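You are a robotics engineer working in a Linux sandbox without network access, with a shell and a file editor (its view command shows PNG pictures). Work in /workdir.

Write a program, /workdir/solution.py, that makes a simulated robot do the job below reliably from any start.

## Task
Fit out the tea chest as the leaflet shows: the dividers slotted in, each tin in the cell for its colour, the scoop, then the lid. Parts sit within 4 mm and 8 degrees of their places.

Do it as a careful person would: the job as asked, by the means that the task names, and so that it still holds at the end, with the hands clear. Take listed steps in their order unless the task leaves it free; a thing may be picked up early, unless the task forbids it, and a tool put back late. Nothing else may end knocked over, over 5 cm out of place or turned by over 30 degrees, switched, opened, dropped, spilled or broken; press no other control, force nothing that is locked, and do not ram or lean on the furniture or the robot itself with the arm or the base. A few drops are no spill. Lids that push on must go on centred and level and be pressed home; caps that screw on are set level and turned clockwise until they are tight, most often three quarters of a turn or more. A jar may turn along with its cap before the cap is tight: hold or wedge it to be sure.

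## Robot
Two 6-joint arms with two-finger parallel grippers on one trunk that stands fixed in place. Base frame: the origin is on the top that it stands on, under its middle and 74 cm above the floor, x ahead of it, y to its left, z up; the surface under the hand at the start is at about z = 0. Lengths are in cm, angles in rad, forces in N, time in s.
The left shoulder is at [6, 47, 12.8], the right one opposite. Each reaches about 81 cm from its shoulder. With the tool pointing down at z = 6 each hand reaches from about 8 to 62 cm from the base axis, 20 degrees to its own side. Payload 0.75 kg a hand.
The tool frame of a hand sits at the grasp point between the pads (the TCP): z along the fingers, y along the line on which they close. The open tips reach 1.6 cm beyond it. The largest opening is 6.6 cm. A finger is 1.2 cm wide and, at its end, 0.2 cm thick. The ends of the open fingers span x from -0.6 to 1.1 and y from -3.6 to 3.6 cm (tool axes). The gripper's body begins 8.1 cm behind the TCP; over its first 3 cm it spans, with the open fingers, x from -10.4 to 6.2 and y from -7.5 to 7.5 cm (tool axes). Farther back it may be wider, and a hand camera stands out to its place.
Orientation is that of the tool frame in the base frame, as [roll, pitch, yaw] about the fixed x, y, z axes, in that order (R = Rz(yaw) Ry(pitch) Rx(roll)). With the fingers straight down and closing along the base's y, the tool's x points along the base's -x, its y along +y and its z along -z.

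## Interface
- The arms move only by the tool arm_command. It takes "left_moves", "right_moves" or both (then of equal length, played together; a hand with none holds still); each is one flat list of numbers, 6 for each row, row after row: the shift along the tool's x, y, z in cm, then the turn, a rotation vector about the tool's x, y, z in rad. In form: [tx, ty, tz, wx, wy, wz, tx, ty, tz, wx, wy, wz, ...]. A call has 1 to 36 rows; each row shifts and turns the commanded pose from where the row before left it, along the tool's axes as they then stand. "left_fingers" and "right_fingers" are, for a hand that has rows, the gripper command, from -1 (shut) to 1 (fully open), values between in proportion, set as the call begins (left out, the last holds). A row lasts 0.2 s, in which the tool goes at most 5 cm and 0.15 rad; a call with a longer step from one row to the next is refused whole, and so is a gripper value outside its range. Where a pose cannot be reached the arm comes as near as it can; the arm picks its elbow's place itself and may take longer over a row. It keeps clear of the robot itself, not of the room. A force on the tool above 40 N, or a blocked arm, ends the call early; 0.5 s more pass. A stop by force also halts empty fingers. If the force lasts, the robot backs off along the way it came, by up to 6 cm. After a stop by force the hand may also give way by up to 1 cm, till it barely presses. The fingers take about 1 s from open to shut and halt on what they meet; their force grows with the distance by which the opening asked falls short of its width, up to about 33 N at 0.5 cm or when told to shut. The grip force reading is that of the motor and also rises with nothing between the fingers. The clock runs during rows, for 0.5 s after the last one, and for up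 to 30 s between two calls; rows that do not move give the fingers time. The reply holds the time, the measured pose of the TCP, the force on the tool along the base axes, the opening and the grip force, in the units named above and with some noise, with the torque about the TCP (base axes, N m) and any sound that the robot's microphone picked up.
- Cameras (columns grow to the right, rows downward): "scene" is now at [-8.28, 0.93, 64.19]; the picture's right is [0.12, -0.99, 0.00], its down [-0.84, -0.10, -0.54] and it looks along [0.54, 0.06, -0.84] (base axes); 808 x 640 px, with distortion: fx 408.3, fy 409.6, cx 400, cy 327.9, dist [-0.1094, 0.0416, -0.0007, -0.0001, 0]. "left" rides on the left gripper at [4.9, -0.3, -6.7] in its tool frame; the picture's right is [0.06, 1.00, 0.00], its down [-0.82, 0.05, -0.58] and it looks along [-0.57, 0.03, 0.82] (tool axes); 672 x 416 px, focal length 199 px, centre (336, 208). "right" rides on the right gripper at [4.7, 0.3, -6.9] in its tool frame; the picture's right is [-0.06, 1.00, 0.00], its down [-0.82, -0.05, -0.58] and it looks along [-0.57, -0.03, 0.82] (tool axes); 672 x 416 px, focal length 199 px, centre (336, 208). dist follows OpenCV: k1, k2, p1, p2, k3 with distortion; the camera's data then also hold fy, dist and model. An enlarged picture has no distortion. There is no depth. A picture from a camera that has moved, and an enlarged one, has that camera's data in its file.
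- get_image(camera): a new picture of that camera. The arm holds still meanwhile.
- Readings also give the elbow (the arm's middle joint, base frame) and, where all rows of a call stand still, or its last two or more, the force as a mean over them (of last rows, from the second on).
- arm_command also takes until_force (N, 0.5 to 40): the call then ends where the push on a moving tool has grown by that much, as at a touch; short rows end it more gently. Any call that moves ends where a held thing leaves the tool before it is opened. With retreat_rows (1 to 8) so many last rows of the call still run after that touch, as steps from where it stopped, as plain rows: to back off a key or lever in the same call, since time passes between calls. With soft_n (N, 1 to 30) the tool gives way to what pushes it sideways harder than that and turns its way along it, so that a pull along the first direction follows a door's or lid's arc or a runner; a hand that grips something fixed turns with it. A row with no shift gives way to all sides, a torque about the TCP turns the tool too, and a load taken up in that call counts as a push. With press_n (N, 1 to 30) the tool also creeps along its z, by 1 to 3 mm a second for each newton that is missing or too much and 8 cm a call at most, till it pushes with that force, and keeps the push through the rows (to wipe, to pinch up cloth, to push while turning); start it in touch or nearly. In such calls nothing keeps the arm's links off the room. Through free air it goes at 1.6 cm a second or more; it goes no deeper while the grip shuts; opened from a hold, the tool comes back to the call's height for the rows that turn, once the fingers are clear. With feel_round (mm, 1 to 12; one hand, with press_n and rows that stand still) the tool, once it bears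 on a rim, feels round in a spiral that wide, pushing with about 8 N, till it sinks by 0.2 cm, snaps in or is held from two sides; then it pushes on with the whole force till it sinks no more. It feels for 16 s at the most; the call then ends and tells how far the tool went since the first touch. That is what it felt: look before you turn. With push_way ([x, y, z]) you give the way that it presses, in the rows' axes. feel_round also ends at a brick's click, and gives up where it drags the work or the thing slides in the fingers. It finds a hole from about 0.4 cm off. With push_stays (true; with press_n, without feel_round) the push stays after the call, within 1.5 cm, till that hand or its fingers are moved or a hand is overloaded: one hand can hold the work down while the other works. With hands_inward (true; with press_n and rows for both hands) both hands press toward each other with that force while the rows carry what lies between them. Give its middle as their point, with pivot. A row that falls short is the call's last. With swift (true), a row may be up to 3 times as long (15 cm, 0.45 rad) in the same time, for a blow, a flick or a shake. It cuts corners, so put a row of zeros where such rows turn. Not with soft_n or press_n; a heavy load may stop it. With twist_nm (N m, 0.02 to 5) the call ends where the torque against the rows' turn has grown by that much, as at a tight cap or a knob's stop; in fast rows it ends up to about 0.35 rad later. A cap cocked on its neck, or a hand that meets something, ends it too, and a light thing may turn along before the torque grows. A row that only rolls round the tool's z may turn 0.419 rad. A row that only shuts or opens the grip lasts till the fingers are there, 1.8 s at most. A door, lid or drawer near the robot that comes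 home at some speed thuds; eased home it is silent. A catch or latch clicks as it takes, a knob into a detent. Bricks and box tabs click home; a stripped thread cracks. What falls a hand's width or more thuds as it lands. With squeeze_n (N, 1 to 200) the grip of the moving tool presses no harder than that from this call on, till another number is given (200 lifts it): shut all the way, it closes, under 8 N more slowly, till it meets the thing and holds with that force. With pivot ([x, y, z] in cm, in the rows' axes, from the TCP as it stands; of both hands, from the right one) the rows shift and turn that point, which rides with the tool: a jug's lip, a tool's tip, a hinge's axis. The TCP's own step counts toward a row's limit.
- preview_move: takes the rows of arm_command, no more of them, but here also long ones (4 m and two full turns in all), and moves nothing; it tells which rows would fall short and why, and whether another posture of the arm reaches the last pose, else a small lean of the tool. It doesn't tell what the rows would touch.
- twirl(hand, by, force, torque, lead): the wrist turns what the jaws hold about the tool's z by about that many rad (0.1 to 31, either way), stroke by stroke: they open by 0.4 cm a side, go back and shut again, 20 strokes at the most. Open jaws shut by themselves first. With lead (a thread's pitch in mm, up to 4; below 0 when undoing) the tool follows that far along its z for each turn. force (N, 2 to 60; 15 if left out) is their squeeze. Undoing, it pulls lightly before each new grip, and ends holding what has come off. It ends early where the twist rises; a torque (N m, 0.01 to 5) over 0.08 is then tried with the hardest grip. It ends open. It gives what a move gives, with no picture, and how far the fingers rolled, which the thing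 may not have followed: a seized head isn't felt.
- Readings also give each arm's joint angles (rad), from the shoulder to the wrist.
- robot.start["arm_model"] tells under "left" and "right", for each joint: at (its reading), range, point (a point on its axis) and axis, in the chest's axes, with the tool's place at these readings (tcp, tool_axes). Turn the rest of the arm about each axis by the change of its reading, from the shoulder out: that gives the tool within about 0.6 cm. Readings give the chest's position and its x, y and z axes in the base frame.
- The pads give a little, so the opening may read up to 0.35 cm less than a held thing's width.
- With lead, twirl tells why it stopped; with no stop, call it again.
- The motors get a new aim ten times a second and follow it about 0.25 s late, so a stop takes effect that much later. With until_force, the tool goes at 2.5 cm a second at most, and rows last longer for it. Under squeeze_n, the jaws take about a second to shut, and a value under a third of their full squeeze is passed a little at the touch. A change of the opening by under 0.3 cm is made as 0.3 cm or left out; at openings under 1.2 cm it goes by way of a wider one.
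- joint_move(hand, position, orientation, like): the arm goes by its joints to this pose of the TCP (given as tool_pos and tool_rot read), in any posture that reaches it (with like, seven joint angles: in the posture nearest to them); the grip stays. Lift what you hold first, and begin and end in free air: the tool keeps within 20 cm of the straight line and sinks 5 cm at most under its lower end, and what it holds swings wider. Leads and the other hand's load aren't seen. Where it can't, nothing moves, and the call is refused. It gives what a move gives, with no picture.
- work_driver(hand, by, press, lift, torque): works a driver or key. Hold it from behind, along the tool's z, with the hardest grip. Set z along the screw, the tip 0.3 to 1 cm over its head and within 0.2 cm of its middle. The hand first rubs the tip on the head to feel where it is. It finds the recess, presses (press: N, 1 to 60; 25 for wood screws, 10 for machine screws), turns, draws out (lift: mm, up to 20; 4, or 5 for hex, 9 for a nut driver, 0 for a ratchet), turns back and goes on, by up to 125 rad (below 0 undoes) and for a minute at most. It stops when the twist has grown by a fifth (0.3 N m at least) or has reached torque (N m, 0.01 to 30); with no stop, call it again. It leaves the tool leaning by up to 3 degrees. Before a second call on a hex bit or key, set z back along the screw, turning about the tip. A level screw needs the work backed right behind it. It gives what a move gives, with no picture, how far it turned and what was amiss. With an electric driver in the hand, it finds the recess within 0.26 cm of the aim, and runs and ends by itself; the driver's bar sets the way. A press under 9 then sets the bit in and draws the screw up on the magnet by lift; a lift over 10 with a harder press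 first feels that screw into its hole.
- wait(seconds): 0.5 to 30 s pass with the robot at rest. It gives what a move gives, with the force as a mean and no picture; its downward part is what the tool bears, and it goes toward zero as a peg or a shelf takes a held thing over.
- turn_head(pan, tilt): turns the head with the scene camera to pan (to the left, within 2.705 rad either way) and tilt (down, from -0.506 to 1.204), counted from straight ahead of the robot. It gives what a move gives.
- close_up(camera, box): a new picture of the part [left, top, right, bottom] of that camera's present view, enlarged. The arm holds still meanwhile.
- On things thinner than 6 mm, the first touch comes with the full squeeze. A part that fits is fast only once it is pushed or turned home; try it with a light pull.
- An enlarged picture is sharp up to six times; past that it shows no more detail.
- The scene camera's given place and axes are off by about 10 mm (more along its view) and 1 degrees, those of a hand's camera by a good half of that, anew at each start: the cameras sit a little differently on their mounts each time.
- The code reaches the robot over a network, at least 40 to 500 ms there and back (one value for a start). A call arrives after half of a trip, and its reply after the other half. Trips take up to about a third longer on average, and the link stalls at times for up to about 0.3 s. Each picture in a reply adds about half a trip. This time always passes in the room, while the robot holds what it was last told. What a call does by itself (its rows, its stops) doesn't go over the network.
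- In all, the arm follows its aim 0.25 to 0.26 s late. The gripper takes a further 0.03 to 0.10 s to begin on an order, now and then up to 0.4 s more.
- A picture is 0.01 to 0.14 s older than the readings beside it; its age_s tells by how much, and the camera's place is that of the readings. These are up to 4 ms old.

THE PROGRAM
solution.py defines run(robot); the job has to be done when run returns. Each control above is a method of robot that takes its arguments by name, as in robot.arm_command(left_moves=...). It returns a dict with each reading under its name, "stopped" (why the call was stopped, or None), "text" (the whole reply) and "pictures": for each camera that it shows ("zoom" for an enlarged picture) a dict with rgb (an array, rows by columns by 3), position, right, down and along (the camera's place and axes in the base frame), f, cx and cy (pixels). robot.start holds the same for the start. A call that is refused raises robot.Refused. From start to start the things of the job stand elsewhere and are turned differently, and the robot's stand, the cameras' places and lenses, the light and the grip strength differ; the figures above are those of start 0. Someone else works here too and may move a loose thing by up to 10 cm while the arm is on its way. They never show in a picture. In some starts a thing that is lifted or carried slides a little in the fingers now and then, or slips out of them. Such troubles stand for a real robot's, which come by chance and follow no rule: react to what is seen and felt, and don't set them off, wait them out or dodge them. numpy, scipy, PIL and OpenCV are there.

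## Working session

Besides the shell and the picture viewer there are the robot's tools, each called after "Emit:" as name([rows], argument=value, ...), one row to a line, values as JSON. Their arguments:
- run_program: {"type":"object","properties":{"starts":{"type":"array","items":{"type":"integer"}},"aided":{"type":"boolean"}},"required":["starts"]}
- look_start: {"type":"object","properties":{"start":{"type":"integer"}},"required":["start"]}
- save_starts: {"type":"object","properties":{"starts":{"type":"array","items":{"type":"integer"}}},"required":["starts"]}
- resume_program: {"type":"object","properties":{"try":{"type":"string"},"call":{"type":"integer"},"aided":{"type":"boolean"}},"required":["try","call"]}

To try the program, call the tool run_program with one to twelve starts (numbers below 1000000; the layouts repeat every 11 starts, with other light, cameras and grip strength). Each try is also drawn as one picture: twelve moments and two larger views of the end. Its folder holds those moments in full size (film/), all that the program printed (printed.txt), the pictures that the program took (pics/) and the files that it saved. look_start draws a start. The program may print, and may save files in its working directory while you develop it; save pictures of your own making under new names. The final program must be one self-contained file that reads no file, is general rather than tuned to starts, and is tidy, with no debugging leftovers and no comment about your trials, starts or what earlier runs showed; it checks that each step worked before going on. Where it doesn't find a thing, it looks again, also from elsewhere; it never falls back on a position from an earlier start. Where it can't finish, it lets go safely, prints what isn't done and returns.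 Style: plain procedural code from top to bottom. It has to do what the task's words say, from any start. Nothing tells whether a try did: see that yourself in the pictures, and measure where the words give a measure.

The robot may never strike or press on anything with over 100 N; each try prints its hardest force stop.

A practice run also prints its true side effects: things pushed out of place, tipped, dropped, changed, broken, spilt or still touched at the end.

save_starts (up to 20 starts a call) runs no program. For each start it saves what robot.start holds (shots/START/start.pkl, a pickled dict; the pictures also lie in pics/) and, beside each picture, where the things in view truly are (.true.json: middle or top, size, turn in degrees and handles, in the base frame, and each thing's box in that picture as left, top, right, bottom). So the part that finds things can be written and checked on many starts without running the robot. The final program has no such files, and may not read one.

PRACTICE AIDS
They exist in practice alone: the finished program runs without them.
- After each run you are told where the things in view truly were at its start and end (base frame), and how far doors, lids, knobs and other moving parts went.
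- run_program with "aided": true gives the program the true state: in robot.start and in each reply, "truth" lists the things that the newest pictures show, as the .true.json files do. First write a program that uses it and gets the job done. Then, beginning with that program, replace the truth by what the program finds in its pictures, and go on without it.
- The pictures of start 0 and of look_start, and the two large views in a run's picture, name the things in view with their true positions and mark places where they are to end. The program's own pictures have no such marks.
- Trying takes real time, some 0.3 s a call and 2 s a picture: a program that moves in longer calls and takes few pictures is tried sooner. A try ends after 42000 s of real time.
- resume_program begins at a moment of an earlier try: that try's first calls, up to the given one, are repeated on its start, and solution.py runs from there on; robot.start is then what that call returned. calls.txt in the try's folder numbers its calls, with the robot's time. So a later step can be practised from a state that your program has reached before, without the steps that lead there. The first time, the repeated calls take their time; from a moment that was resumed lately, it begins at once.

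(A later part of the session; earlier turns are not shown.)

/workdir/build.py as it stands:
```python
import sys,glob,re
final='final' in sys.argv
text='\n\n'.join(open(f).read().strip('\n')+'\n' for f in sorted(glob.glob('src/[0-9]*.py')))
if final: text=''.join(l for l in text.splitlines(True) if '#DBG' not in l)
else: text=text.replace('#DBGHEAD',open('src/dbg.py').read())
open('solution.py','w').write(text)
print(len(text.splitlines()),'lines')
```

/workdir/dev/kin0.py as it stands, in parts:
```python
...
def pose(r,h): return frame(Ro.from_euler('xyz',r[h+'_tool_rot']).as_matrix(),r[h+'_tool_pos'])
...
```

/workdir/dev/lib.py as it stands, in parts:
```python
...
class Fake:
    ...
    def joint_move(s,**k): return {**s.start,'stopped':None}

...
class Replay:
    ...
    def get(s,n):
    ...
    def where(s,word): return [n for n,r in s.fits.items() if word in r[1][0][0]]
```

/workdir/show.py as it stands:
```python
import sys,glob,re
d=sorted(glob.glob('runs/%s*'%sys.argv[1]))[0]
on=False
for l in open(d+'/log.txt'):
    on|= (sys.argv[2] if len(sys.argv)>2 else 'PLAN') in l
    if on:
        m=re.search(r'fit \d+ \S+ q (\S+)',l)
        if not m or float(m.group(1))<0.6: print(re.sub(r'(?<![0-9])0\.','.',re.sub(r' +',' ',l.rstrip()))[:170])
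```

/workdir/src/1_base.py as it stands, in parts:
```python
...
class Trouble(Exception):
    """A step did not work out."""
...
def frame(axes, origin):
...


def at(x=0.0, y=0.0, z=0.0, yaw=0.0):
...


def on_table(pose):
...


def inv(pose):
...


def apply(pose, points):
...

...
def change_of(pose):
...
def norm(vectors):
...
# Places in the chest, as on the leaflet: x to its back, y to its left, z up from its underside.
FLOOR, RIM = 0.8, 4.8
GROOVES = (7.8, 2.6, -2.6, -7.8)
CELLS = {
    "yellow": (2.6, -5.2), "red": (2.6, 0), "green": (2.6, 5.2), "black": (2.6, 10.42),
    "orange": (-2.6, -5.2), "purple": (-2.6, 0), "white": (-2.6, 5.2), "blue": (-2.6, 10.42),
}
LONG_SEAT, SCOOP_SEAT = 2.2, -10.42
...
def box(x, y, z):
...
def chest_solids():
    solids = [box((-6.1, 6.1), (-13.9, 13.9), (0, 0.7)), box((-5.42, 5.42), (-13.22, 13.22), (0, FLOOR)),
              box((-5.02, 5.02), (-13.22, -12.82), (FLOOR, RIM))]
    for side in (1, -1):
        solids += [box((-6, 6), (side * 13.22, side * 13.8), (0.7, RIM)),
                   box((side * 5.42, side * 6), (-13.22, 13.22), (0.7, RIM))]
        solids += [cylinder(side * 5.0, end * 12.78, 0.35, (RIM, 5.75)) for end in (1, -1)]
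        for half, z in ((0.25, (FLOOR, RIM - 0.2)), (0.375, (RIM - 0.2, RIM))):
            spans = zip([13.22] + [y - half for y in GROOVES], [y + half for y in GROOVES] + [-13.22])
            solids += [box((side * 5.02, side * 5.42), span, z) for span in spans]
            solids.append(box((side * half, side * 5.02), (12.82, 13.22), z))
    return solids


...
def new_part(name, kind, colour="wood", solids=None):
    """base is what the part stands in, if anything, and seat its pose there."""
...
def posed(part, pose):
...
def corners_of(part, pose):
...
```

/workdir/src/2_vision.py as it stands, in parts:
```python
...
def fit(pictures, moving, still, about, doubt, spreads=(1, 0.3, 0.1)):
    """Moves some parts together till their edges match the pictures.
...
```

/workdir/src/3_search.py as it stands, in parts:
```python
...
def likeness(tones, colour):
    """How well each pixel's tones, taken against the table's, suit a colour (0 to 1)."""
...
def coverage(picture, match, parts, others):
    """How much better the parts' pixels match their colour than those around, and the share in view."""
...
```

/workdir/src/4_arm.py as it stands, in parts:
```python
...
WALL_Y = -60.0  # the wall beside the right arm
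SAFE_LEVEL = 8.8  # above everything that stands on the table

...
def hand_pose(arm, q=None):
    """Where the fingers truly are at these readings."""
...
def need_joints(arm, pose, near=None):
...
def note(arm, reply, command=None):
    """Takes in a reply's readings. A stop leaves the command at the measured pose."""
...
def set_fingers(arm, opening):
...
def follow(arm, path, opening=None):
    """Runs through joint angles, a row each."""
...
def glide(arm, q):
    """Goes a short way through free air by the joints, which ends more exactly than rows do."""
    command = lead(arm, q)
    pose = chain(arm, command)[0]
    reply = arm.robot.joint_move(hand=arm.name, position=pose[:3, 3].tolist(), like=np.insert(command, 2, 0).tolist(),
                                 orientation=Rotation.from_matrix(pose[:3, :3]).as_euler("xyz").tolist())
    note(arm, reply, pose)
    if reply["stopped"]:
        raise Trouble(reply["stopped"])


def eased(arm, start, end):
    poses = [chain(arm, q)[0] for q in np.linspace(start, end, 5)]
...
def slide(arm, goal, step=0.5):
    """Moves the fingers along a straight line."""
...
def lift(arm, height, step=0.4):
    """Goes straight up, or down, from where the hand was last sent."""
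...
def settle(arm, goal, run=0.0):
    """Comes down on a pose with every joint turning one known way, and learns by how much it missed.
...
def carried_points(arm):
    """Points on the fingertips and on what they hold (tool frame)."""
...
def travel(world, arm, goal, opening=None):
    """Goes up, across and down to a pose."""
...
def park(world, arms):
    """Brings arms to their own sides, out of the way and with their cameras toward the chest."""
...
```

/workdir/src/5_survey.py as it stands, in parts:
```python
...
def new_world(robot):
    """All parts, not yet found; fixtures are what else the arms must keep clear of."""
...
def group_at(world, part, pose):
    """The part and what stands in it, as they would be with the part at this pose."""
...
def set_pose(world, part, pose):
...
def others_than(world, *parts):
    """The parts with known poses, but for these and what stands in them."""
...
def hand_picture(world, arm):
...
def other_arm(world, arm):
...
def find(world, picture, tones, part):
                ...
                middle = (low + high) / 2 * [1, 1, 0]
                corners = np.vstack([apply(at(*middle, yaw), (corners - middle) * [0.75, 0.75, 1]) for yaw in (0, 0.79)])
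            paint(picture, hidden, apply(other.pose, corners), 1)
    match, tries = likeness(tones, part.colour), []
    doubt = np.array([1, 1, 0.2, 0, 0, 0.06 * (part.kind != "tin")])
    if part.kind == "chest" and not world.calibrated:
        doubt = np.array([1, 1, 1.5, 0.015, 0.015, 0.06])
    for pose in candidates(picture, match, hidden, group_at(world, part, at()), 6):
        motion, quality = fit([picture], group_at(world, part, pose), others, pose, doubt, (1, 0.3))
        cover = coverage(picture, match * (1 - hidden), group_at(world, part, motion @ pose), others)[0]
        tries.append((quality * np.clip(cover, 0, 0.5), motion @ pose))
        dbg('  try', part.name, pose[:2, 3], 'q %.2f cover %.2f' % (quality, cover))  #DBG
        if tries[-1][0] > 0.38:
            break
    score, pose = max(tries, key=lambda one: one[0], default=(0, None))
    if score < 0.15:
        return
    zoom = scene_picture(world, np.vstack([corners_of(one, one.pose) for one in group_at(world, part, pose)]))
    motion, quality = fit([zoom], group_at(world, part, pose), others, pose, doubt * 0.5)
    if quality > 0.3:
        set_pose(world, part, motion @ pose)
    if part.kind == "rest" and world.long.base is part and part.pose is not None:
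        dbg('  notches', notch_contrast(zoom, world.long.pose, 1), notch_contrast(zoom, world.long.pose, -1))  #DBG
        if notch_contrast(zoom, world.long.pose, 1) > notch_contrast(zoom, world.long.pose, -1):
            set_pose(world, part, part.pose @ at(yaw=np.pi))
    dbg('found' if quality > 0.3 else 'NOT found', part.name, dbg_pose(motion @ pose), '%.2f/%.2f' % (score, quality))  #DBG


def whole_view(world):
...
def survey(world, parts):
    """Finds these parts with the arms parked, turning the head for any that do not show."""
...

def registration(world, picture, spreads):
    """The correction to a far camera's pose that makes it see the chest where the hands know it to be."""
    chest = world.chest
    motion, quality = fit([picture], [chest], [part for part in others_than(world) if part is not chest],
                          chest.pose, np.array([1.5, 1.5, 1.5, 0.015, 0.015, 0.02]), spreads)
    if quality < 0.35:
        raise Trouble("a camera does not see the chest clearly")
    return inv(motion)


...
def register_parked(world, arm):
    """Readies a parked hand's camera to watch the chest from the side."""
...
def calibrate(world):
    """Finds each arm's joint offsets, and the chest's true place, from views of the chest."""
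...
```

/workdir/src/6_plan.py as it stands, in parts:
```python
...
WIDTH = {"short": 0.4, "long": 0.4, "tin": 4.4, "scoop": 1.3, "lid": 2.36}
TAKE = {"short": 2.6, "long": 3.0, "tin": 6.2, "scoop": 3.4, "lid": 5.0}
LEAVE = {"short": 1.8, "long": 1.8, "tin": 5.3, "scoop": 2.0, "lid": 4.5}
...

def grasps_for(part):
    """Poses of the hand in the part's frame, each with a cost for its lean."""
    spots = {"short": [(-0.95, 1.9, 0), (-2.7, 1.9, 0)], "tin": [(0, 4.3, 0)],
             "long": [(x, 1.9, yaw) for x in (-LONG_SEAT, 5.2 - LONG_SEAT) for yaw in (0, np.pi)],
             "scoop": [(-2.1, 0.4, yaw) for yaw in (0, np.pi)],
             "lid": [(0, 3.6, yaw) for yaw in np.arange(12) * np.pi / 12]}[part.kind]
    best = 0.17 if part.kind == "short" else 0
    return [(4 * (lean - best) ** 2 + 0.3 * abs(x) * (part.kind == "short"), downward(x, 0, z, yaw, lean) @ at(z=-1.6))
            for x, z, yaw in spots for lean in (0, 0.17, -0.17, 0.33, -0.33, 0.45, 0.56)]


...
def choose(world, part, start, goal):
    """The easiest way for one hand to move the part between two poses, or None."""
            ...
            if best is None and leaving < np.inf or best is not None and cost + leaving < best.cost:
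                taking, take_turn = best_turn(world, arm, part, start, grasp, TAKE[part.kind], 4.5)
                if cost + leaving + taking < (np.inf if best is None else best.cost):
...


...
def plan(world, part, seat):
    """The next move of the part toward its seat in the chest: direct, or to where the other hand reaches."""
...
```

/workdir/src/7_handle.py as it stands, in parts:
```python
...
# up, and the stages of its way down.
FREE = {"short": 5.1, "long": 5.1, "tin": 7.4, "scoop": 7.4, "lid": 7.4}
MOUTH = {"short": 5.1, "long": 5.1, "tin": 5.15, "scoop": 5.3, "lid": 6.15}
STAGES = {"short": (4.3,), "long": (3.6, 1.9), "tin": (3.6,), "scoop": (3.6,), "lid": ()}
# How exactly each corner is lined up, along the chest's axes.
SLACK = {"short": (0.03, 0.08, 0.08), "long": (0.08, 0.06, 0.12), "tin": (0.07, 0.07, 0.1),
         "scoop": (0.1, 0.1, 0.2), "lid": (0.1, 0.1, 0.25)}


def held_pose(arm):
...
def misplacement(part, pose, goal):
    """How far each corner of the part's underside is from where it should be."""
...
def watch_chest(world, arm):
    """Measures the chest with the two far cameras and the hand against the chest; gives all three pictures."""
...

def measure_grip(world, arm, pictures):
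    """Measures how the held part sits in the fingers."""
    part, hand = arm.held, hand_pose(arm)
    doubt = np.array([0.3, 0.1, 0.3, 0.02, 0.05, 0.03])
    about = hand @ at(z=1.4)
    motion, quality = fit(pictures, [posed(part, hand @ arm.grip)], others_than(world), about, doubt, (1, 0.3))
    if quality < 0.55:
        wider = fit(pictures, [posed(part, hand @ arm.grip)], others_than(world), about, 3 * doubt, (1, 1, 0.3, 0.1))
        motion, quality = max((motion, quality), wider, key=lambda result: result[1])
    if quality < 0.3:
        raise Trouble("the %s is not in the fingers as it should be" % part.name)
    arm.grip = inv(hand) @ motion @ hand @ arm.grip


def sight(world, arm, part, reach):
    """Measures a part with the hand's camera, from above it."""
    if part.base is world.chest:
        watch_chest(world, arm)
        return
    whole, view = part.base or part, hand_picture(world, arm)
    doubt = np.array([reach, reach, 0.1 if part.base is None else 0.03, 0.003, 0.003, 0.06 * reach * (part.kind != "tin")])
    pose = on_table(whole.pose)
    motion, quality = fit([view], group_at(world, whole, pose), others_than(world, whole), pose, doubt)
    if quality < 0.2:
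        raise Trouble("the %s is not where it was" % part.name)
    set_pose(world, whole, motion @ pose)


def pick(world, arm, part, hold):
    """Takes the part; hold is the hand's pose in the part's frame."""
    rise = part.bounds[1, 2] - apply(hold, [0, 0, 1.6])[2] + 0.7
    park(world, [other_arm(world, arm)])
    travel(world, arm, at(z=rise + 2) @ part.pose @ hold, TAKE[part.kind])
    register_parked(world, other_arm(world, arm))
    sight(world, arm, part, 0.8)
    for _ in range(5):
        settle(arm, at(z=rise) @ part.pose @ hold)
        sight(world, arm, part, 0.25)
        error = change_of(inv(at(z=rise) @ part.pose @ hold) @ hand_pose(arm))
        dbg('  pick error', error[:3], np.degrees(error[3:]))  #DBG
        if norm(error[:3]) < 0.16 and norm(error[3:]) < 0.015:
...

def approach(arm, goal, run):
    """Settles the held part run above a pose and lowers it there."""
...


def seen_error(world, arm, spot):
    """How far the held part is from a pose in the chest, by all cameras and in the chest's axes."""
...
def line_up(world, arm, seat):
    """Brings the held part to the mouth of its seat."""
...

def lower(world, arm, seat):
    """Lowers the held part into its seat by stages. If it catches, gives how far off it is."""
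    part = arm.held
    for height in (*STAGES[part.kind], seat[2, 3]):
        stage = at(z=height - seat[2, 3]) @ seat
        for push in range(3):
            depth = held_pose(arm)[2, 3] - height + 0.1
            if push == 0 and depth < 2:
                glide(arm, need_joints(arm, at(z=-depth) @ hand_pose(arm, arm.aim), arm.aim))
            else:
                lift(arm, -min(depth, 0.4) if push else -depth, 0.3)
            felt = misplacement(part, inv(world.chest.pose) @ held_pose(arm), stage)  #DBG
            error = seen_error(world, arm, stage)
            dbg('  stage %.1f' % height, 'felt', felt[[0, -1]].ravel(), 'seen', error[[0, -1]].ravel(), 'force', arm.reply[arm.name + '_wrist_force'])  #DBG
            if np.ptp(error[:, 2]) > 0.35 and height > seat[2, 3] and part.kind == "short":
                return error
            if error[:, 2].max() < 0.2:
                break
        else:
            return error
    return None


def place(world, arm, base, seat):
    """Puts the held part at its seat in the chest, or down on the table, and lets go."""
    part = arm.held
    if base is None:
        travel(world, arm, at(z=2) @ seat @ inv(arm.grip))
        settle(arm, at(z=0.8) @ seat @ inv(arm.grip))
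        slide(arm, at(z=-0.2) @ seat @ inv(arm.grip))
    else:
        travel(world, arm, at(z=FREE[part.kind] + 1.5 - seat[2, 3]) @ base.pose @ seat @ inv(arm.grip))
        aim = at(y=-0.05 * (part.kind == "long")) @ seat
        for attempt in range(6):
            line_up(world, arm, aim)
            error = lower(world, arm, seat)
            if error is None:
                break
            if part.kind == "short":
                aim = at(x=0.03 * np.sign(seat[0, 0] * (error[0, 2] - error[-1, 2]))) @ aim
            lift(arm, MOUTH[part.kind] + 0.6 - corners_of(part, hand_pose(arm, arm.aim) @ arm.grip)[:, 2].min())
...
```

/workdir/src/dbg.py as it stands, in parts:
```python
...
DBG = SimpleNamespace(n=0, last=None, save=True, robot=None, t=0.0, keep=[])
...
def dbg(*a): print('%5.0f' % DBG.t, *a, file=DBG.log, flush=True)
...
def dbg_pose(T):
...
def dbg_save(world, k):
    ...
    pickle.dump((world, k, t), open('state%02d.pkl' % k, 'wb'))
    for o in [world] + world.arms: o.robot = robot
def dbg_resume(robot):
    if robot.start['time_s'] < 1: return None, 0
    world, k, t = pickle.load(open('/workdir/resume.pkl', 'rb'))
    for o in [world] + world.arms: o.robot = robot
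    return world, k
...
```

```bash
cd /workdir && python3 - <<'E'
def sub(f,a,b):
    s=open(f).read(); assert s.count(a)==1,(f,a,s.count(a)); open(f,'w').write(s.replace(a,b))
h='src/7_handle.py'
sub(h,'''         "scoop": (0.1, 0.1, 0.2), "lid": (0.1, 0.1, 0.25)}
''','''         "scoop": (0.1, 0.1, 0.4), "lid": (0.1, 0.1, 0.25)}
# How far a part may be from its last measured place in the fingers, and how far if it has slid (tool axes).
GRIP_DOUBT = {"tin": (0.2, 0.1, 0.2, 0.004, 0.01, 0), "scoop": (0.2, 0.1, 0.2, 0.004, 0.015, 0.03),
              "short": (0.3, 0.1, 0.3, 0.02, 0.05, 0.03), "long": (0.3, 0.1, 0.3, 0.02, 0.05, 0.03),
              "lid": (0.2, 0.2, 0.3, 0.02, 0.04, 0.04)}
SLID_DOUBT = (0.9, 0.3, 0.9, 0.04, 0.18, 0.08)
''')
s=open(h).read()
a=s.index('def measure_grip'); b=s.index('def approach')
s=s[:a]+'''def measure_grip(world, arm, pictures):
    """Measures how the held part sits in the fingers."""
    part, hand = arm.held, hand_pose(arm)
    scene = pictures, [posed(part, hand @ arm.grip)], others_than(world), hand @ at(z=1.4)
    motion, quality = fit(*scene, np.array(GRIP_DOUBT[part.kind]), (1, 0.3))
    if quality < 0.55:
        wider = fit(*scene, np.array(SLID_DOUBT), (1, 1, 0.3, 0.1))
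        if wider[1] > quality + 0.08:
            motion, quality = wider
    if quality < 0.3:
        raise Trouble("the %s is not in the fingers as it should be" % part.name)
    arm.grip = inv(hand) @ motion @ hand @ arm.grip


def sight(world, arm, part, reach, least):
    """Measures a part with the hand's camera, and the hand's height by it; least is the match that it needs."""
    if part.base is world.chest:
        watch_chest(world, arm)
        return
    whole, view = part.base or part, hand_picture(world, arm)
    doubt = np.array([reach, reach, 0.1 + reach / 3, 0.003, 0.003, 0.06 * reach * (part.kind != "tin")])
    motion, quality = fit([view], group_at(world, whole, whole.pose), others_than(world, whole), whole.pose, doubt)
    if quality < least:
        raise Trouble("the %s is not where it was" % part.name)
    arm.drift = at(z=-(motion @ whole.pose)[2, 3]) @ arm.drift
    set_pose(world, whole, on_table(motion @ whole.pose))


def holds(arm, part):
    return max(WIDTH[part.kind] - 0.38, 0.15) < arm.gap < WIDTH[part.kind] + 0.3


def pick(world, arm, part, hold, least):
    """Takes the part; hold is the hand's pose in the part's frame."""
    rise = part.bounds[1, 2] - apply(hold, [0, 0, 1.6])[2] + 0.8
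    park(world, [other_arm(world, arm)])
    travel(world, arm, at(z=rise + 2) @ part.pose @ hold, TAKE[part.kind])
    register_parked(world, other_arm(world, arm))
    sight(world, arm, part, 0.8, least)
    for _ in range(5):
        settle(arm, at(z=rise) @ part.pose @ hold)
        sight(world, arm, part, 0.25, least - 0.08)
        error = change_of(inv(at(z=rise) @ part.pose @ hold) @ hand_pose(arm))
        dbg('  pick error', error[:3], np.degrees(error[3:]), 'at', part.pose[:2, 3], 'dz %.2f' % arm.drift[2, 3])  #DBG
        if norm(error[:3]) < 0.16 and norm(error[3:]) < 0.015:
            break
    if norm(error[:3]) > 0.45:
        raise Trouble("the hand does not come to rest over the " + part.name)
    glide(arm, need_joints(arm, part.pose @ hold, arm.aim))
    error = change_of(inv(part.pose @ hold) @ hand_pose(arm))
    dbg('  down error', error[:3], np.degrees(error[3:]))  #DBG
    if norm(error[:3]) > 0.6:
        raise Trouble("the fingers met something beside the " + part.name)
    set_fingers(arm, 0)
    dbg('  gap', arm.gap, 'force', arm.reply[arm.name + '_grasp_force'], 'grip', dbg_pose(inv(hand_pose(arm)) @ part.pose))  #DBG
    if not holds(arm, part):
        set_fingers(arm, TAKE[part.kind])
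        raise Trouble("the fingers missed the " + part.name)
    grip = inv(hand_pose(arm)) @ part.pose
    arm.held, arm.grip = part, at(y=-apply(grip, apply(hold, [0, 0, 1.6]))[1]) @ grip
    depth = 4.5 if part.base is world.chest else 2.0
    part.pose = part.base = None
    lift(arm, depth)


'''+s[b:]
a=s.index('def lower')
s=s[:a]+'''def lower(world, arm, seat):
    """Lowers the held part into its seat by stages. If it catches, gives how far off it is."""
    part = arm.held
    loose = part.kind in ("tin", "scoop")
    for height in (*STAGES[part.kind], seat[2, 3]):
        stage = at(z=height - seat[2, 3]) @ seat
        for push in range(2 if loose else 3):
            depth = held_pose(arm)[2, 3] - height + (0 if loose else 0.1)
            if push == 0 and depth < 2:
                glide(arm, need_joints(arm, at(z=-depth) @ hand_pose(arm, arm.aim), arm.aim))
            else:
                lift(arm, -min(depth, 0.4) if push else -depth, 0.3)
            error = misplacement(part, inv(world.chest.pose) @ held_pose(arm), stage)
            felt = error  #DBG
            if not loose:
                error = seen_error(world, arm, stage)
            dbg('  stage %.1f' % height, 'felt', felt[[0, -1]].ravel(), 'seen', error[[0, -1]].ravel(), 'force', arm.reply[arm.name + '_wrist_force'])  #DBG
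            if np.ptp(error[:, 2]) > 0.35 and height > seat[2, 3] and part.kind == "short":
                return error
            if error[:, 2].max() < (0.5 if loose else 0.2):
                break
        else:
            return error
    return None


def let_go(arm, base, seat):
    """Opens the fingers and draws them up clear of the part, which stays at seat in base or on the table."""
    part = arm.held
    set_fingers(arm, LEAVE[part.kind])
    part.base, part.seat, part.pose, arm.held = base, seat, seat if base is None else base.pose @ seat, None
    rise = max(part.pose[2, 3] + part.bounds[1, 2], FREE[part.kind]) + 0.8
    lift(arm, rise - apply(hand_pose(arm, arm.aim), [0, 0, 1.6])[2])


def set_down(world, arm, spot):
    """Puts the held part down on the table."""
    travel(world, arm, at(z=2) @ spot @ inv(arm.grip))
    settle(arm, at(z=0.9) @ spot @ inv(arm.grip))
    slide(arm, at(z=-0.3) @ spot @ inv(arm.grip), 0.2)
    let_go(arm, None, spot)


def insert(world, arm, seat):
    """Puts the held part at a seat in the chest, lets go and checks that it sits there."""
    part, chest = arm.held, world.chest
    park(world, [other_arm(world, arm)])
    travel(world, arm, at(z=FREE[part.kind] + 1.5 - seat[2, 3]) @ chest.pose @ seat @ inv(arm.grip))
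    register_parked(world, other_arm(world, arm))
    aim = at(y=-0.05 * (part.kind == "long")) @ seat
    for _ in range(6):
        line_up(world, arm, aim)
        error = lower(world, arm, seat)
        if error is None:
            break
        if part.kind == "short":
            aim = at(x=0.03 * np.sign(seat[0, 0] * (error[0, 2] - error[-1, 2]))) @ aim
        lift(arm, MOUTH[part.kind] + 0.6 - corners_of(part, hand_pose(arm, arm.aim) @ arm.grip)[:, 2].min())
    else:
        raise Trouble("the %s does not go into its place" % part.name)
    let_go(arm, chest, seat)
    pictures = watch_chest(world, arm)
    doubt = np.array([0.2, 0.2, 0.3, 0.015, 0.015, 0.03 * (part.kind != "tin")])
    motion, quality = fit(pictures, [part], others_than(world, part), part.pose, doubt, (1, 0.3))
    error = change_of(inv(part.pose) @ motion @ part.pose)
    dbg('PLACED', part.name, 'q %.2f' % quality, error[:3], np.degrees(error[3:]))  #DBG
    if quality < 0.3 or norm(error[:3]) > 0.38 or norm(error[3:]) > 0.1:
        part.seat, part.pose = inv(chest.pose) @ motion @ part.pose, motion @ part.pose
        raise Trouble("the %s does not sit in its place" % part.name)
'''
open(h,'w').write(s)

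sub('src/4_arm.py','''    reply = arm.robot.joint_move(hand=arm.name, position=pose[:3, 3].tolist(), like=np.insert(command, 2, 0).tolist(),
                                 orientation=Rotation.from_matrix(pose[:3, :3]).as_euler("xyz").tolist())
''','''    try:
        reply = arm.robot.joint_move(hand=arm.name, position=pose[:3, 3].tolist(), like=np.insert(command, 2, 0).tolist(),
                                     orientation=Rotation.from_matrix(pose[:3, :3]).as_euler("xyz").tolist())
    except arm.robot.Refused:
        dbg('  glide refused')  #DBG
        follow(arm, eased(arm, arm.q, q))
        return
''')
sub('src/6_plan.py','"scoop": [(-2.1, 0.4, yaw)','"scoop": [(-2.1, 0.6, yaw)')
sub('src/5_survey.py','''        set_pose(world, part, motion @ pose)
    if part.kind == "rest"''','''        flip = at(yaw=np.pi * (part.kind == "chest" and pose[0, 0] < 0))
        set_pose(world, part, (on_table(motion @ pose) if world.calibrated else motion @ pose) @ flip)
    if part.kind == "rest"''')
sub('src/5_survey.py','''def registration(''','''def displaced(world):
    """The parts on the table that are not known, or that the scene camera no longer sees in their places."""
    picture, tones = whole_view(world)
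    parts = []
    for part in world.parts:
        if part.base is None and part is not world.chest and all(arm.held is not part for arm in world.arms):
            cover, seen = (0, 1) if part.pose is None else coverage(
                picture, likeness(tones, part.colour), group_at(world, part, part.pose), others_than(world, part))
            if seen > 0.6 and cover < 0.15:
                dbg('  displaced', part.name, '%.2f %.2f' % (cover, seen))  #DBG
                parts.append(part)
    return parts


def registration(''')
open('src/9_run.py','w').write('''# ---------------------------------------------------------------- the job

def holder(world, part):
    return next((arm for arm in world.arms if arm.held is part), None)


def back_away(world):
    """Draws the hands up and parks them after a failed step; notes what they no longer hold."""
    reply = world.robot.wait(seconds=1.5)
    for arm in world.arms:
        note(arm, reply, arm.command)
        dbg('  back away', arm.name, arm.gap, arm.held and arm.held.name)  #DBG
        if arm.held is not None and not holds(arm, arm.held):
            print("the %s has slipped out of the fingers" % arm.held.name)
            arm.held = None
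        height = apply(hand_pose(arm, arm.aim), carried_points(arm))[:, 2].min()
        if height < 6.5:
            lift(arm, 6.5 - height)
    park(world, world.arms)


def put(world, part, seat):
    """Brings one part to its seat in the chest, and tries again whenever a step fails."""
    failures, stale = 0, []
    while failures < 7:
        try:
            if stale:
                back_away(world)
                survey(world, [other for other in stale if holder(world, other) is None])
                stale = []
            if world.chest.pose is None:
                raise Trouble("the chest is not to be seen")
            arm = holder(world, part)
            if arm is None:
                moved = displaced(world)
                if moved:
                    survey(world, moved)
                if part.pose is None:
                    raise Trouble("the %s is not to be seen" % part.name)
                t0 = time.process_time()  #DBG
                move, base, spot = plan(world, part, seat)
                dbg('PLAN', part.name, move.arm.name, 'cost %.2f' % move.cost, 'hold', dbg_pose(move.hold), 'to', dbg_pose(spot), '%.1fs' % (time.process_time() - t0))  #DBG
                arm = move.arm
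                pick(world, arm, part, move.hold, 0.35 if failures else 0.55)
            if base is None:
                set_down(world, arm, spot)
            else:
                insert(world, arm, spot)
                if norm(spot[:3, 3] - seat[:3, 3]) < 0.1:
                    return
            failures += 0.5
        except (Trouble, world.robot.Refused) as trouble:
            print("trying again:", trouble)
            dbg('TROUBLE', trouble)  #DBG
            failures += 1
            stale = [world.chest] + [part.base or part] * (part.base is not world.chest)
    raise Trouble("the %s could not be put in its place" % part.name)


def prepare(robot):
    world = new_world(robot)
    survey(world, [world.chest])
    calibrate(world)
    survey(world, [part for part in world.parts if part.base is None and part is not world.chest])
    return world


def run(robot):
    world, first = dbg_resume(robot)  #DBG
    world = world or prepare(robot)
    steps = [(part, at(0, y, FLOOR)) for part, y in zip(world.shorts, GROOVES)]
    steps.append((world.long, at(0, LONG_SEAT, FLOOR, np.pi / 2)))
    steps += [(tin, at(*CELLS[tin.colour], FLOOR)) for tin in world.tins]
    steps += [(world.scoop, at(0, SCOOP_SEAT, FLOOR)), (world.lid, at(0, 0, RIM))]
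    try:
        for k, (part, seat) in list(enumerate(steps))[first:]:
            dbg_save(world, k)  #DBG
            put(world, part, seat)
    except Trouble as trouble:
        print(trouble)
        return
    park(world, world.arms)
''')
sub('src/dbg.py','''    for o in [world] + world.arms: o.robot = robot
    return world, k''','''    for o in [world] + world.arms: o.robot = robot
    for p in world.parts:
        f = new_part(p.name, p.kind, p.colour); p.solids, p.bounds = f.solids, f.bounds
        for key, v in vars(f).items(): vars(p).setdefault(key, v)
    return world, k''')
E
python3 build.py && python3 res.py 018 13
```

```text
1509 lines
runs/018_start2 ['704 955.2 s wait\n']
```

Emit:
resume_program(try="018_start2", call=704, aided=true)

```text
start 2: the program ran to its end; ended at 1133 s after 66 calls; force stops 0; side effects: none; picture: runs/019_start2/film.png
truly, at the start (base frame, cm): short divider middle [43.9, -23.0, 2.9], turned 2.0 degrees; short divider middle [44.1, -27.4, 2.9], turned 2.0 degrees; short divider middle [44.3, -31.8, 2.9], turned 2.0 degrees; short divider middle [44.4, -36.2, 2.9], turned 2.0 degrees; long divider middle [40.7, 3.4, 2.9], turned -91.0 degrees; black tea tin middle [29.8, 28.9, 3.1], turned 162.0 degrees; green tea tin middle [9.2, 24.1, 3.1], turned 23.0 degrees; red tea tin middle [56.7, 31.1, 3.1], turned 34.0 degrees; yellow tea tin middle [30.0, 20.2, 3.1], turned -144.0 degrees; blue tea tin middle [16.3, 3.0, 3.1], turned -38.0 degrees; white tea tin middle [16.2, 14.8, 3.1], turned -43.0 degrees; purple tea tin middle [42.4, 27.9, 3.1], turned -16.0 degrees; orange tea tin middle [53.5, 41.2, 3.1], turned -69.0 degrees; tea scoop middle [43.9, -13.9, 1.0], turned -83.0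 degrees; chest lid middle [24.1, -37.7, 2.7], turned 120.0 degrees; tea chest middle [30.5, 0.0, 3.0], turned -90.0 degrees
truly, at the end (base frame, cm): short divider middle [30.5, 7.9, 2.7], turned 0.0 degrees; short divider middle [30.5, 2.7, 2.7], turned 0.0 degrees; short divider middle [30.5, -2.4, 2.7], turned 0.0 degrees; short divider middle [30.5, -7.7, 2.7], turned 0.0 degrees; long divider middle [30.5, 2.3, 2.7], turned -90.0 degrees; black tea tin middle [33.1, 10.5, 4.1], turned 73.0 degrees; green tea tin middle [33.0, 5.4, 4.1], turned -11.0 degrees; red tea tin middle [56.1, 32.7, 3.1], turned 48.0 degrees; yellow tea tin middle [23.7, 19.1, 2.2], turned -61.0 degrees; blue tea tin middle [27.7, 10.6, 4.1], turned -67.0 degrees; white tea tin middle [27.9, 5.3, 4.1], turned -59.0 degrees; purple tea tin middle [27.9, 0.0, 4.1], turned -124.0 degrees; orange tea tin middle [27.8, -4.9, 4.1], turned -86.0 degrees; tea scoop middle [30.6, -10.2, 2.0], turned -90.0 degrees; chest lid middle [24.1, -37.7, 2.7], turned 120.0 degrees; divider stand middle [44.1, -30.0, 1.2], turned -89.0 degrees
trying again: the scoop does not sit in its place
trying again: no hand can take the scoop to its place
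trying again: no hand can take the scoop to its place
trying again: no hand can take the scoop to its place
trying again: no hand can take the scoop to its place
trying again: no hand can take the scoop to its place
trying again: no hand can take the scoop to its place
the scoop could not be put in its place
```

```bash
cd /workdir && python3 show.py 019 | head -40; python3 -c "
from PIL import Image
im=Image.open('runs/019_start2/film.png'); print(im.size); im.thumbnail((1300,1300)); im.save('/tmp/a.png')"; grep -n -i "stop\|leav" runs/018_start2/calls.txt | head
```

```text
 0 PLAN scoop right cost 1.96 hold (-2.10 .00 2.20 | 180.0 .0 180.0) to (.00 -10.42 .80 | .0 .0 .0) .2s
 970 pick error [ .02 -.02 -.02] [.16 .05 .14] at [ 44.09 -13.86] dz .46
 972 down error [.03 .04 .03] [ .09 .03 -.02]
 973 gap 1.29 force 33.3 grip (-2.14 .03 2.03 | -179.8 .0 -179.9)
 984 fit 11 scoop q .56 n 147 [ .03 -.06 -.03] [-.02 -.06 -.32]
 984 seen error [-.04 -.15 2.41 -.07 -.06 2.4 ] grip (-1.90 -.17 1.64 | -179.8 .4 -177.8)
 990 read error [ .02 -.03 .01 .02 -.02 -.01]
 990 seen error [ .13 -.03 -.07 .02 .24 -.26] grip (-1.95 -.03 1.78 | -179.8 -1.1 -179.6)
 998 read error [ .02 .01 -.05 .03 -.02 -.01]
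 998 seen error [ .08 -. -.01 .1 -.06 -.09] grip (-1.97 -.04 1.76 | -179.9 -1.7 -179.4)
 1003 stage 3.6 felt [ .07 -. .13 .08 -.05 .05] seen [ .07 -. .13 .08 -.05 .05] force [-.2, .7, 1.8]
 1005 stage .8 felt [.11 .04 .19 .13 . .1 ] seen [.11 .04 .19 .13 . .1 ] force [.7, -.6, 6.8]
 1012 fit 23 scoop q .51 n 142 [ .17 -.02 .44] [-.48 -.22 -1.78]
 1012 PLACED scoop q .51 [ .17 -.02 .44] [-.48 -.22 -1.78]
 1012 TROUBLE the scoop does not sit in its place
 1018 back away left 6.6 None
 1018 back away right 1.98 None
 1023 try chest [29.6 -. ] q .75 cover .46
 1023 fit 25 chest q .45 n 273 [ .49 .19 -.03] [ . . -5.5]
 1023 try chest [30. -5.2] q .45 cover .39
 1023 fit 26 chest q .41 n 278 [ .93 -2.08 -.01] [. . 5.34]
 1023 try chest [36. -8.4] q .41 cover .32
 1023 fit 27 chest q .23 n 303 [-.18 .38 .01] [. . 5.12]
 1023 try chest [26. -7.6] q .23 cover .22
 1023 fit 28 chest q .21 n 259 [ .93 1.62 -.05] [. . 8.57]
 1023 try chest [32. -8.8] q .21 cover .24
 1023 fit 29 chest q .31 n 277 [-.2 -1.99 .01] [ . . -4.87]
 1023 try chest [26.4 -2.8] q .31 cover .30
 1023 fit 30 chest q .57 n 1901 [-.05 .02 -.01] [ . . -.02]
 1023 found chest (30.43 .25 .03 | .0 .0 -179.8) .34/.57
 1023 TROUBLE no hand can take the scoop to its place
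 1042 back away left 6.6 None
 1042 back away right 6.57 None
 1042 try chest [29.6 -. ] q .74 cover .46
 1042 fit 32 chest q .45 n 274 [ .49 .19 -.02] [ . . -5.54]
 1042 try chest [30. -5.2] q .45 cover .39
 1042 fit 33 chest q .43 n 292 [ 1. -2.12 . ] [. . 5.66]
 1042 try chest [36. -8.4] q .43 cover .32
 1042 fit 34 chest q .23 n 302 [-.18 .37 .01] [. . 5.11]
 1042 try chest [26. -7.6] q .23 cover .22
(1280, 1000)
```

View /tmp/a.png

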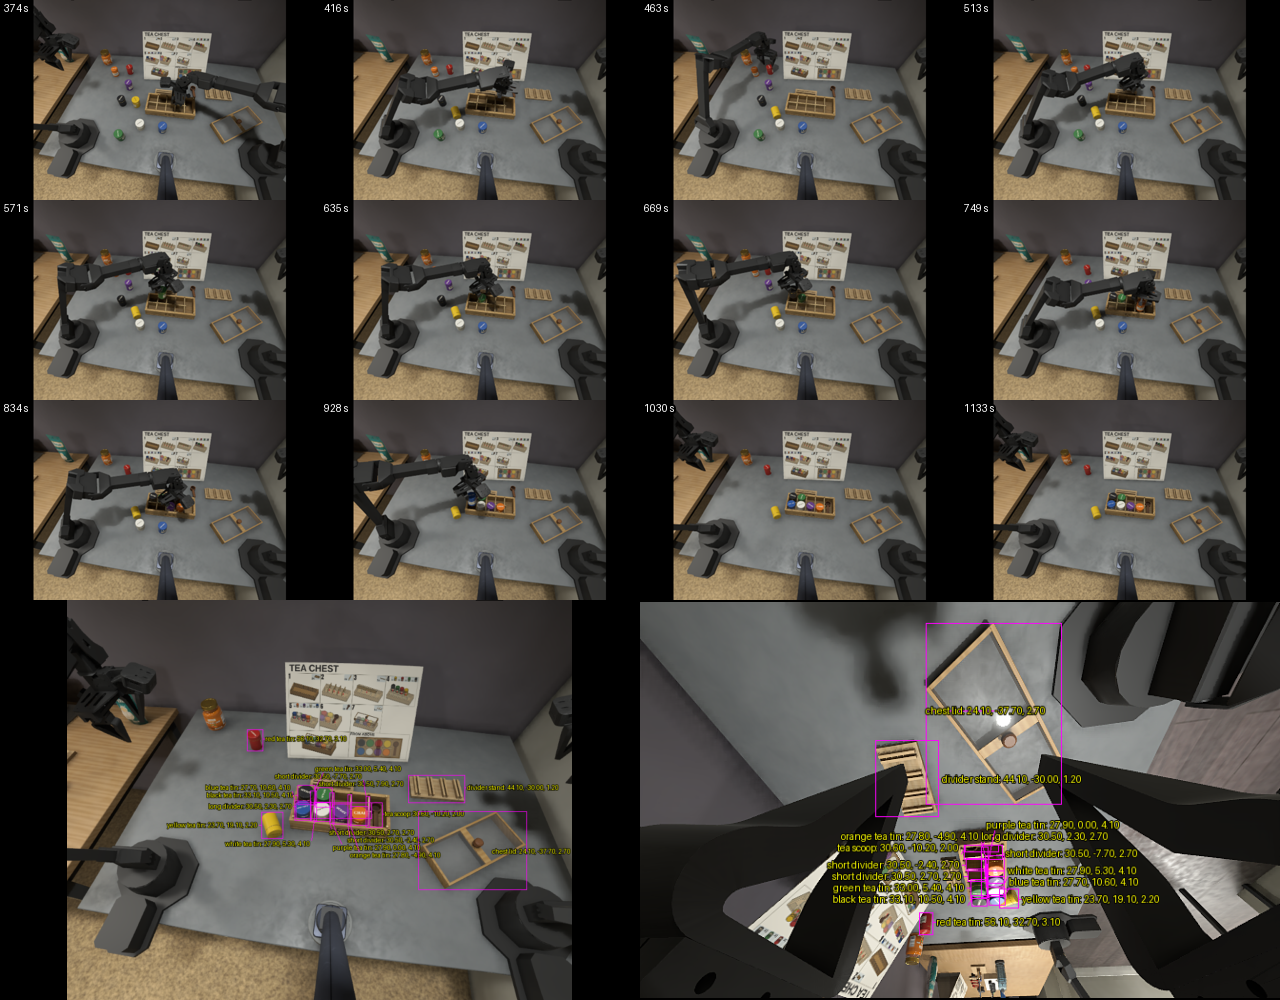

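```bash
cd /workdir && ls runs/019_start2 | grep -v jpg | head -20; ls runs/019_start2/film; wc -l runs/019_start2/calls.txt; sed -n 255,300p runs/019_start2/calls.txt | cut -c1-100 | tr '\n' ';'; echo; sed -n 255,300p runs/018_start2/calls.txt | cut -c1-100| tr '\n' ';'
cat > dev/t5.py <<'E'
exec(open('/workdir/dev/lib.py').read())
R=Replay('018')
ns=[n for n in R.where('chest')][3:120:5]
cases=[R.get(n) for n in ns]
def ev(z0,z1,peg,fl):
    qs=[]
    for ps,mv,st,about,doubt,sp in cases:
        sol=chest_solids(); 
        for sh,b in sol:
            if sh=='cylinder': b[1,2]=peg
            else:
                for i in (0,1):
                    if abs(b[i,2])<1e-6: b[i,2]=z0
                    elif abs(b[i,2]-.7)<1e-6: b[i,2]=z1
                    elif abs(b[i,2]-.8)<1e-6: b[i,2]=fl
        up=at(z=.5)
        p=posed(new_part('chest','chest','wood',sol),up@mv[0].pose)
        pic=SimpleNamespace(**vars(ps[0])); pic.pose=up@pic.pose
        m,q=fit([pic],[p],[posed(s,up@s.pose) for s in st],up@about,doubt,sp); qs.append(q)
    return np.mean(qs)
b=[0,.7,5.75,.8]
for i,vals in enumerate([(.1,0,-.1,-.2,-.3),(.5,.6,.7,.8),(5.6,5.7,5.8),(.7,.8,.9,1.)]):
    r=[ev(*(b[:i]+[v]+b[i+1:])) for v in vals]; print(vals,np.round(r,3).tolist()); b[i]=vals[np.argmax(r)]
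E
python3 dev/t5.py
```

```text
calls.txt
film
film.png
fits.pkl
log.txt
pics
printed.txt
solution.py
state13.pkl
00_374s.png
01_416s.png
02_463s.png
03_513s.png
04_571s.png
05_635s.png
06_669s.png
07_749s.png
08_834s.png
09_928s.png
10_1030s.png
11_1133s.png
770 runs/019_start2/calls.txt
255 360.8 s get_image;256 362.7 s joint_move;257 362.8 s close_up;258 363.0 s close_up;259 365.8 s get_image;260 368.6 s arm_command;261 371.2 s arm_command;262 371.3 s close_up;263 371.5 s close_up;264 374.3 s get_image;265 376.5 s wait;266 377.6 s wait;267 384.1 s arm_command;268 388.5 s arm_command;269 388.6 s close_up;270 390.7 s get_image;271 391.7 s joint_move;272 392.6 s joint_move;273 392.7 s get_image;274 393.7 s joint_move;275 394.6 s joint_move;276 394.7 s get_image;277 395.8 s joint_move;278 397.5 s arm_command;279 399.4 s arm_command;280 401.5 s arm_command;281 401.6 s close_up;282 401.8 s close_up;283 404.8 s get_image;284 407.7 s joint_move;285 408.6 s joint_move;286 408.7 s close_up;287 408.9 s close_up;288 411.8 s get_image;289 413.4 s joint_move;290 414.3 s joint_move;291 415.2 s joint_move;292 416.1 s joint_move;293 417.0 s joint_move;294 417.9 s joint_move;295 418.9 s joint_move;296 419.8 s joint_move;297 420.7 s joint_move;298 421.6 s joint_move;299 422.5 s joint_move;300 423.4 s joint_move;
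255 360.8 s get_image;256 362.7 s joint_move;257 362.8 s close_up;258 363.0 s close_up;259 365.8 s get_image;260 368.6 s arm_command;261 371.2 s arm_command;262 371.3 s close_up;263 371.5 s close_up;264 374.3 s get_image;265 376.5 s wait;266 377.6 s wait;267 384.1 s arm_command;268 388.5 s arm_command;269 388.6 s close_up;270 390.7 s get_image;271 391.7 s joint_move;272 392.6 s joint_move;273 392.7 s get_image;274 393.7 s joint_move;275 394.6 s joint_move;276 394.7 s get_image;277 395.8 s joint_move;278 397.5 s arm_command;279 399.4 s arm_command;280 403.4 s arm_command;281 403.5 s close_up;282 403.7 s close_up;283 406.6 s get_image;284 408.2 s joint_move;285 409.1 s joint_move;286 409.3 s close_up;287 409.4 s close_up;288 412.3 s get_image;289 413.9 s joint_move;290 414.9 s joint_move;291 415.8 s joint_move;292 416.7 s joint_move;293 417.6 s joint_move;294 418.5 s joint_move;295 419.4 s joint_move;296 420.4 s joint_move;297 421.3 s joint_move;298 422.2 s joint_move;299 423.1 s joint_move;300 424.0 s joint_move;(0.1, 0, -0.1, -0.2, -0.3) [0.811, 0.82, 0.795, 0.76, 0.768]
(0.5, 0.6, 0.7, 0.8) [0.813, 0.82, 0.82, 0.852]
(5.6, 5.7, 5.8) [0.87, 0.855, 0.857]
(0.7, 0.8, 0.9, 1.0) [0.872, 0.87, 0.868, 0.872]
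```

```bash
cd /workdir && python3 - <<'E'
def sub(f,a,b):
    s=open(f).read(); assert s.count(a)==1,(f,a,s.count(a)); open(f,'w').write(s.replace(a,b))
b='src/1_base.py'
sub(b,'FLOOR, RIM = 0.8, 4.8','FLOOR, RIM = 1.0, 5.0')
sub(b,'''    solids = [box((-6.1, 6.1), (-13.9, 13.9), (0, 0.7)), box((-5.42, 5.42), (-13.22, 13.22), (0, FLOOR)),
              box((-5.02, 5.02), (-13.22, -12.82), (FLOOR, RIM))]
''','''    solids = [box((-6.1, 6.1), (-13.9, 13.9), (0.2, FLOOR)), box((-5.02, 5.02), (-13.22, -12.82), (FLOOR, RIM))]
''')
sub(b,'''(side * 13.22, side * 13.8), (0.7, RIM)),
                   box((side * 5.42, side * 6), (-13.22, 13.22), (0.7, RIM))]''','''(side * 13.22, side * 13.8), (FLOOR, RIM)),
                   box((side * 5.42, side * 6), (-13.22, 13.22), (FLOOR, RIM))]''')
sub(b,'(RIM, 5.75)','(RIM, 5.8)')
h='src/7_handle.py'
sub(h,'FREE = {"short": 5.1, "long": 5.1, "tin": 7.4, "scoop": 7.4, "lid": 7.4}','FREE = {"short": 5.3, "long": 5.3, "tin": 7.6, "scoop": 7.6, "lid": 7.6}')
sub(h,'MOUTH = {"short": 5.1, "long": 5.1, "tin": 5.15, "scoop": 5.3, "lid": 6.15}','MOUTH = {"short": 5.3, "long": 5.3, "tin": 5.35, "scoop": 5.5, "lid": 6.3}')
sub(h,'STAGES = {"short": (4.3,), "long": (3.6, 1.9), "tin": (3.6,), "scoop": (3.6,), "lid": ()}','STAGES = {"short": (4.5,), "long": (3.8, 2.1), "tin": (3.8,), "scoop": (3.8,), "lid": ()}')
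sub(h,'if quality < 0.3 or norm(error[:3]) > 0.38 or norm(error[3:]) > 0.1:','if quality < 0.3 or norm(error[:3] * [1, 1, 0.5 if part.kind == "scoop" else 1]) > 0.38 or norm(error[3:]) > 0.1:')
sub(h,'''    travel(world, arm, at(z=rise + 2) @ part.pose @ hold, TAKE[part.kind])''','''    travel(world, arm, at(z=rise + 2) @ part.pose @ hold, opening_for(world, part))''')
sub(h,'''        set_fingers(arm, TAKE[part.kind])
''','''        set_fingers(arm, opening_for(world, part))
''')
sub(h,'''    rise = part.bounds[1, 2] - apply(hold, [0, 0, 1.6])[2] + 0.8
''','''    top = max(corners_of(part, part.pose)[:, 2].max(), FREE[part.kind] - 0.5 if part.base is world.chest else 0)
    rise = top + 0.8 - apply(part.pose @ hold, [0, 0, 1.6])[2]
''')
p='src/6_plan.py'
sub(p,'''def grasps_for(part):''','''def opening_for(world, part):
    return LEAVE[part.kind] + 0.2 if part.base is world.chest else TAKE[part.kind]


def grasps_for(part):''')
sub(p,'grasp, TAKE[part.kind], 4.5)','grasp, opening_for(world, part), 4.5)')
sub('src/4_arm.py','SAFE_LEVEL = 8.8','SAFE_LEVEL = 9.0')
v='src/5_survey.py'
sub(v,'''        flip = at(yaw=np.pi * (part.kind == "chest" and pose[0, 0] < 0))
        set_pose(world, part, (on_table(motion @ pose) if world.calibrated else motion @ pose) @ flip)
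''','''        set_pose(world, part, on_table(motion @ pose) if world.calibrated else motion @ pose)
''')
sub(v,'''        motion, quality = fit([picture], group_at(world, part, pose), others, pose, doubt, (1, 0.3))
''','''        pose = pose @ at(yaw=np.pi * (part.kind == "chest" and pose[0, 0] < 0))
        motion, quality = fit([picture], group_at(world, part, pose), others, pose, doubt, (1, 0.3))
''')
E
cat > dev/t5.py <<'E'
exec(open('/workdir/dev/lib.py').read())
R=Replay('018')
ns=[n for n in R.where('chest')][3:120:5]
cases=[R.get(n) for n in ns]
def ev(z0,z1,w,peg,pr):
    qs=[]
    for ps,mv,st,about,doubt,sp in cases:
        sol=chest_solids(); sol[0]=box((-6-w,6+w),(-13.8-w,13.8+w),(z0,z1))
        for sh,b in sol[1:]:
            if sh=='cylinder': b[1,2]=peg; b[0,:2]+=.35-pr; b[1,:2]-=.35-pr
            elif b[0,2]==1: b[0,2]=z1
        up=at(z=.2)
        p=posed(new_part('chest','chest','wood',sol),mv[0].pose)
        pic=SimpleNamespace(**vars(ps[0])); pic.pose=up@pic.pose
        m,q=fit([pic],[p],[posed(s,up@s.pose) for s in st],up@about,doubt,sp); qs.append(q)
    return np.mean(qs)
b=[.2,1,.1,5.8,.35]
for i,vals in enumerate([(0,.1,.2,.3),(.9,1,1.1,1.2),(.0,.05,.1,.15,.2),(5.7,5.75,5.8,5.9),(.3,.35,.4)]):
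    r=[ev(*(b[:i]+[v]+b[i+1:])) for v in vals]; print(vals,np.round(r,3).tolist()); b[i]=vals[np.argmax(r)]
E
python3 dev/t5.py; python3 build.py
```

```text
(0, 0.1, 0.2, 0.3) [0.805, 0.808, 0.869, 0.872]
(0.9, 1, 1.1, 1.2) [0.821, 0.872, 0.828, 0.83]
(0.0, 0.05, 0.1, 0.15, 0.2) [0.789, 0.854, 0.872, 0.857, 0.858]
(5.7, 5.75, 5.8, 5.9) [0.876, 0.876, 0.872, 0.855]
(0.3, 0.35, 0.4) [0.874, 0.876, 0.863]
1513 lines
```

```bash
cd /workdir && python3 - <<'E'
def sub(f,a,b):
    s=open(f).read(); assert s.count(a)==1,(f,a,s.count(a)); open(f,'w').write(s.replace(a,b))
b='src/1_base.py'
sub(b,'(0.2, FLOOR))','(0.25, FLOOR))'); sub(b,'(RIM, 5.8)','(RIM, 5.75)')
sub('src/9_run.py','''                stale = []
''','''                stale = []
                dbg_truth(world, part)  #DBG
''')
open('src/dbg.py','a').write('''
def dbg_truth(world, part):
    r = world.robot.get_image(camera='scene')
    for t in r.get('truth') or []:
        if all(w in t['name'] for w in part.name.split()): dbg('  TRUTH', t['name'], t['centre'], t.get('yaw'), t.get('tilt'))
''')
E
python3 build.py
```

```text
1519 lines
```

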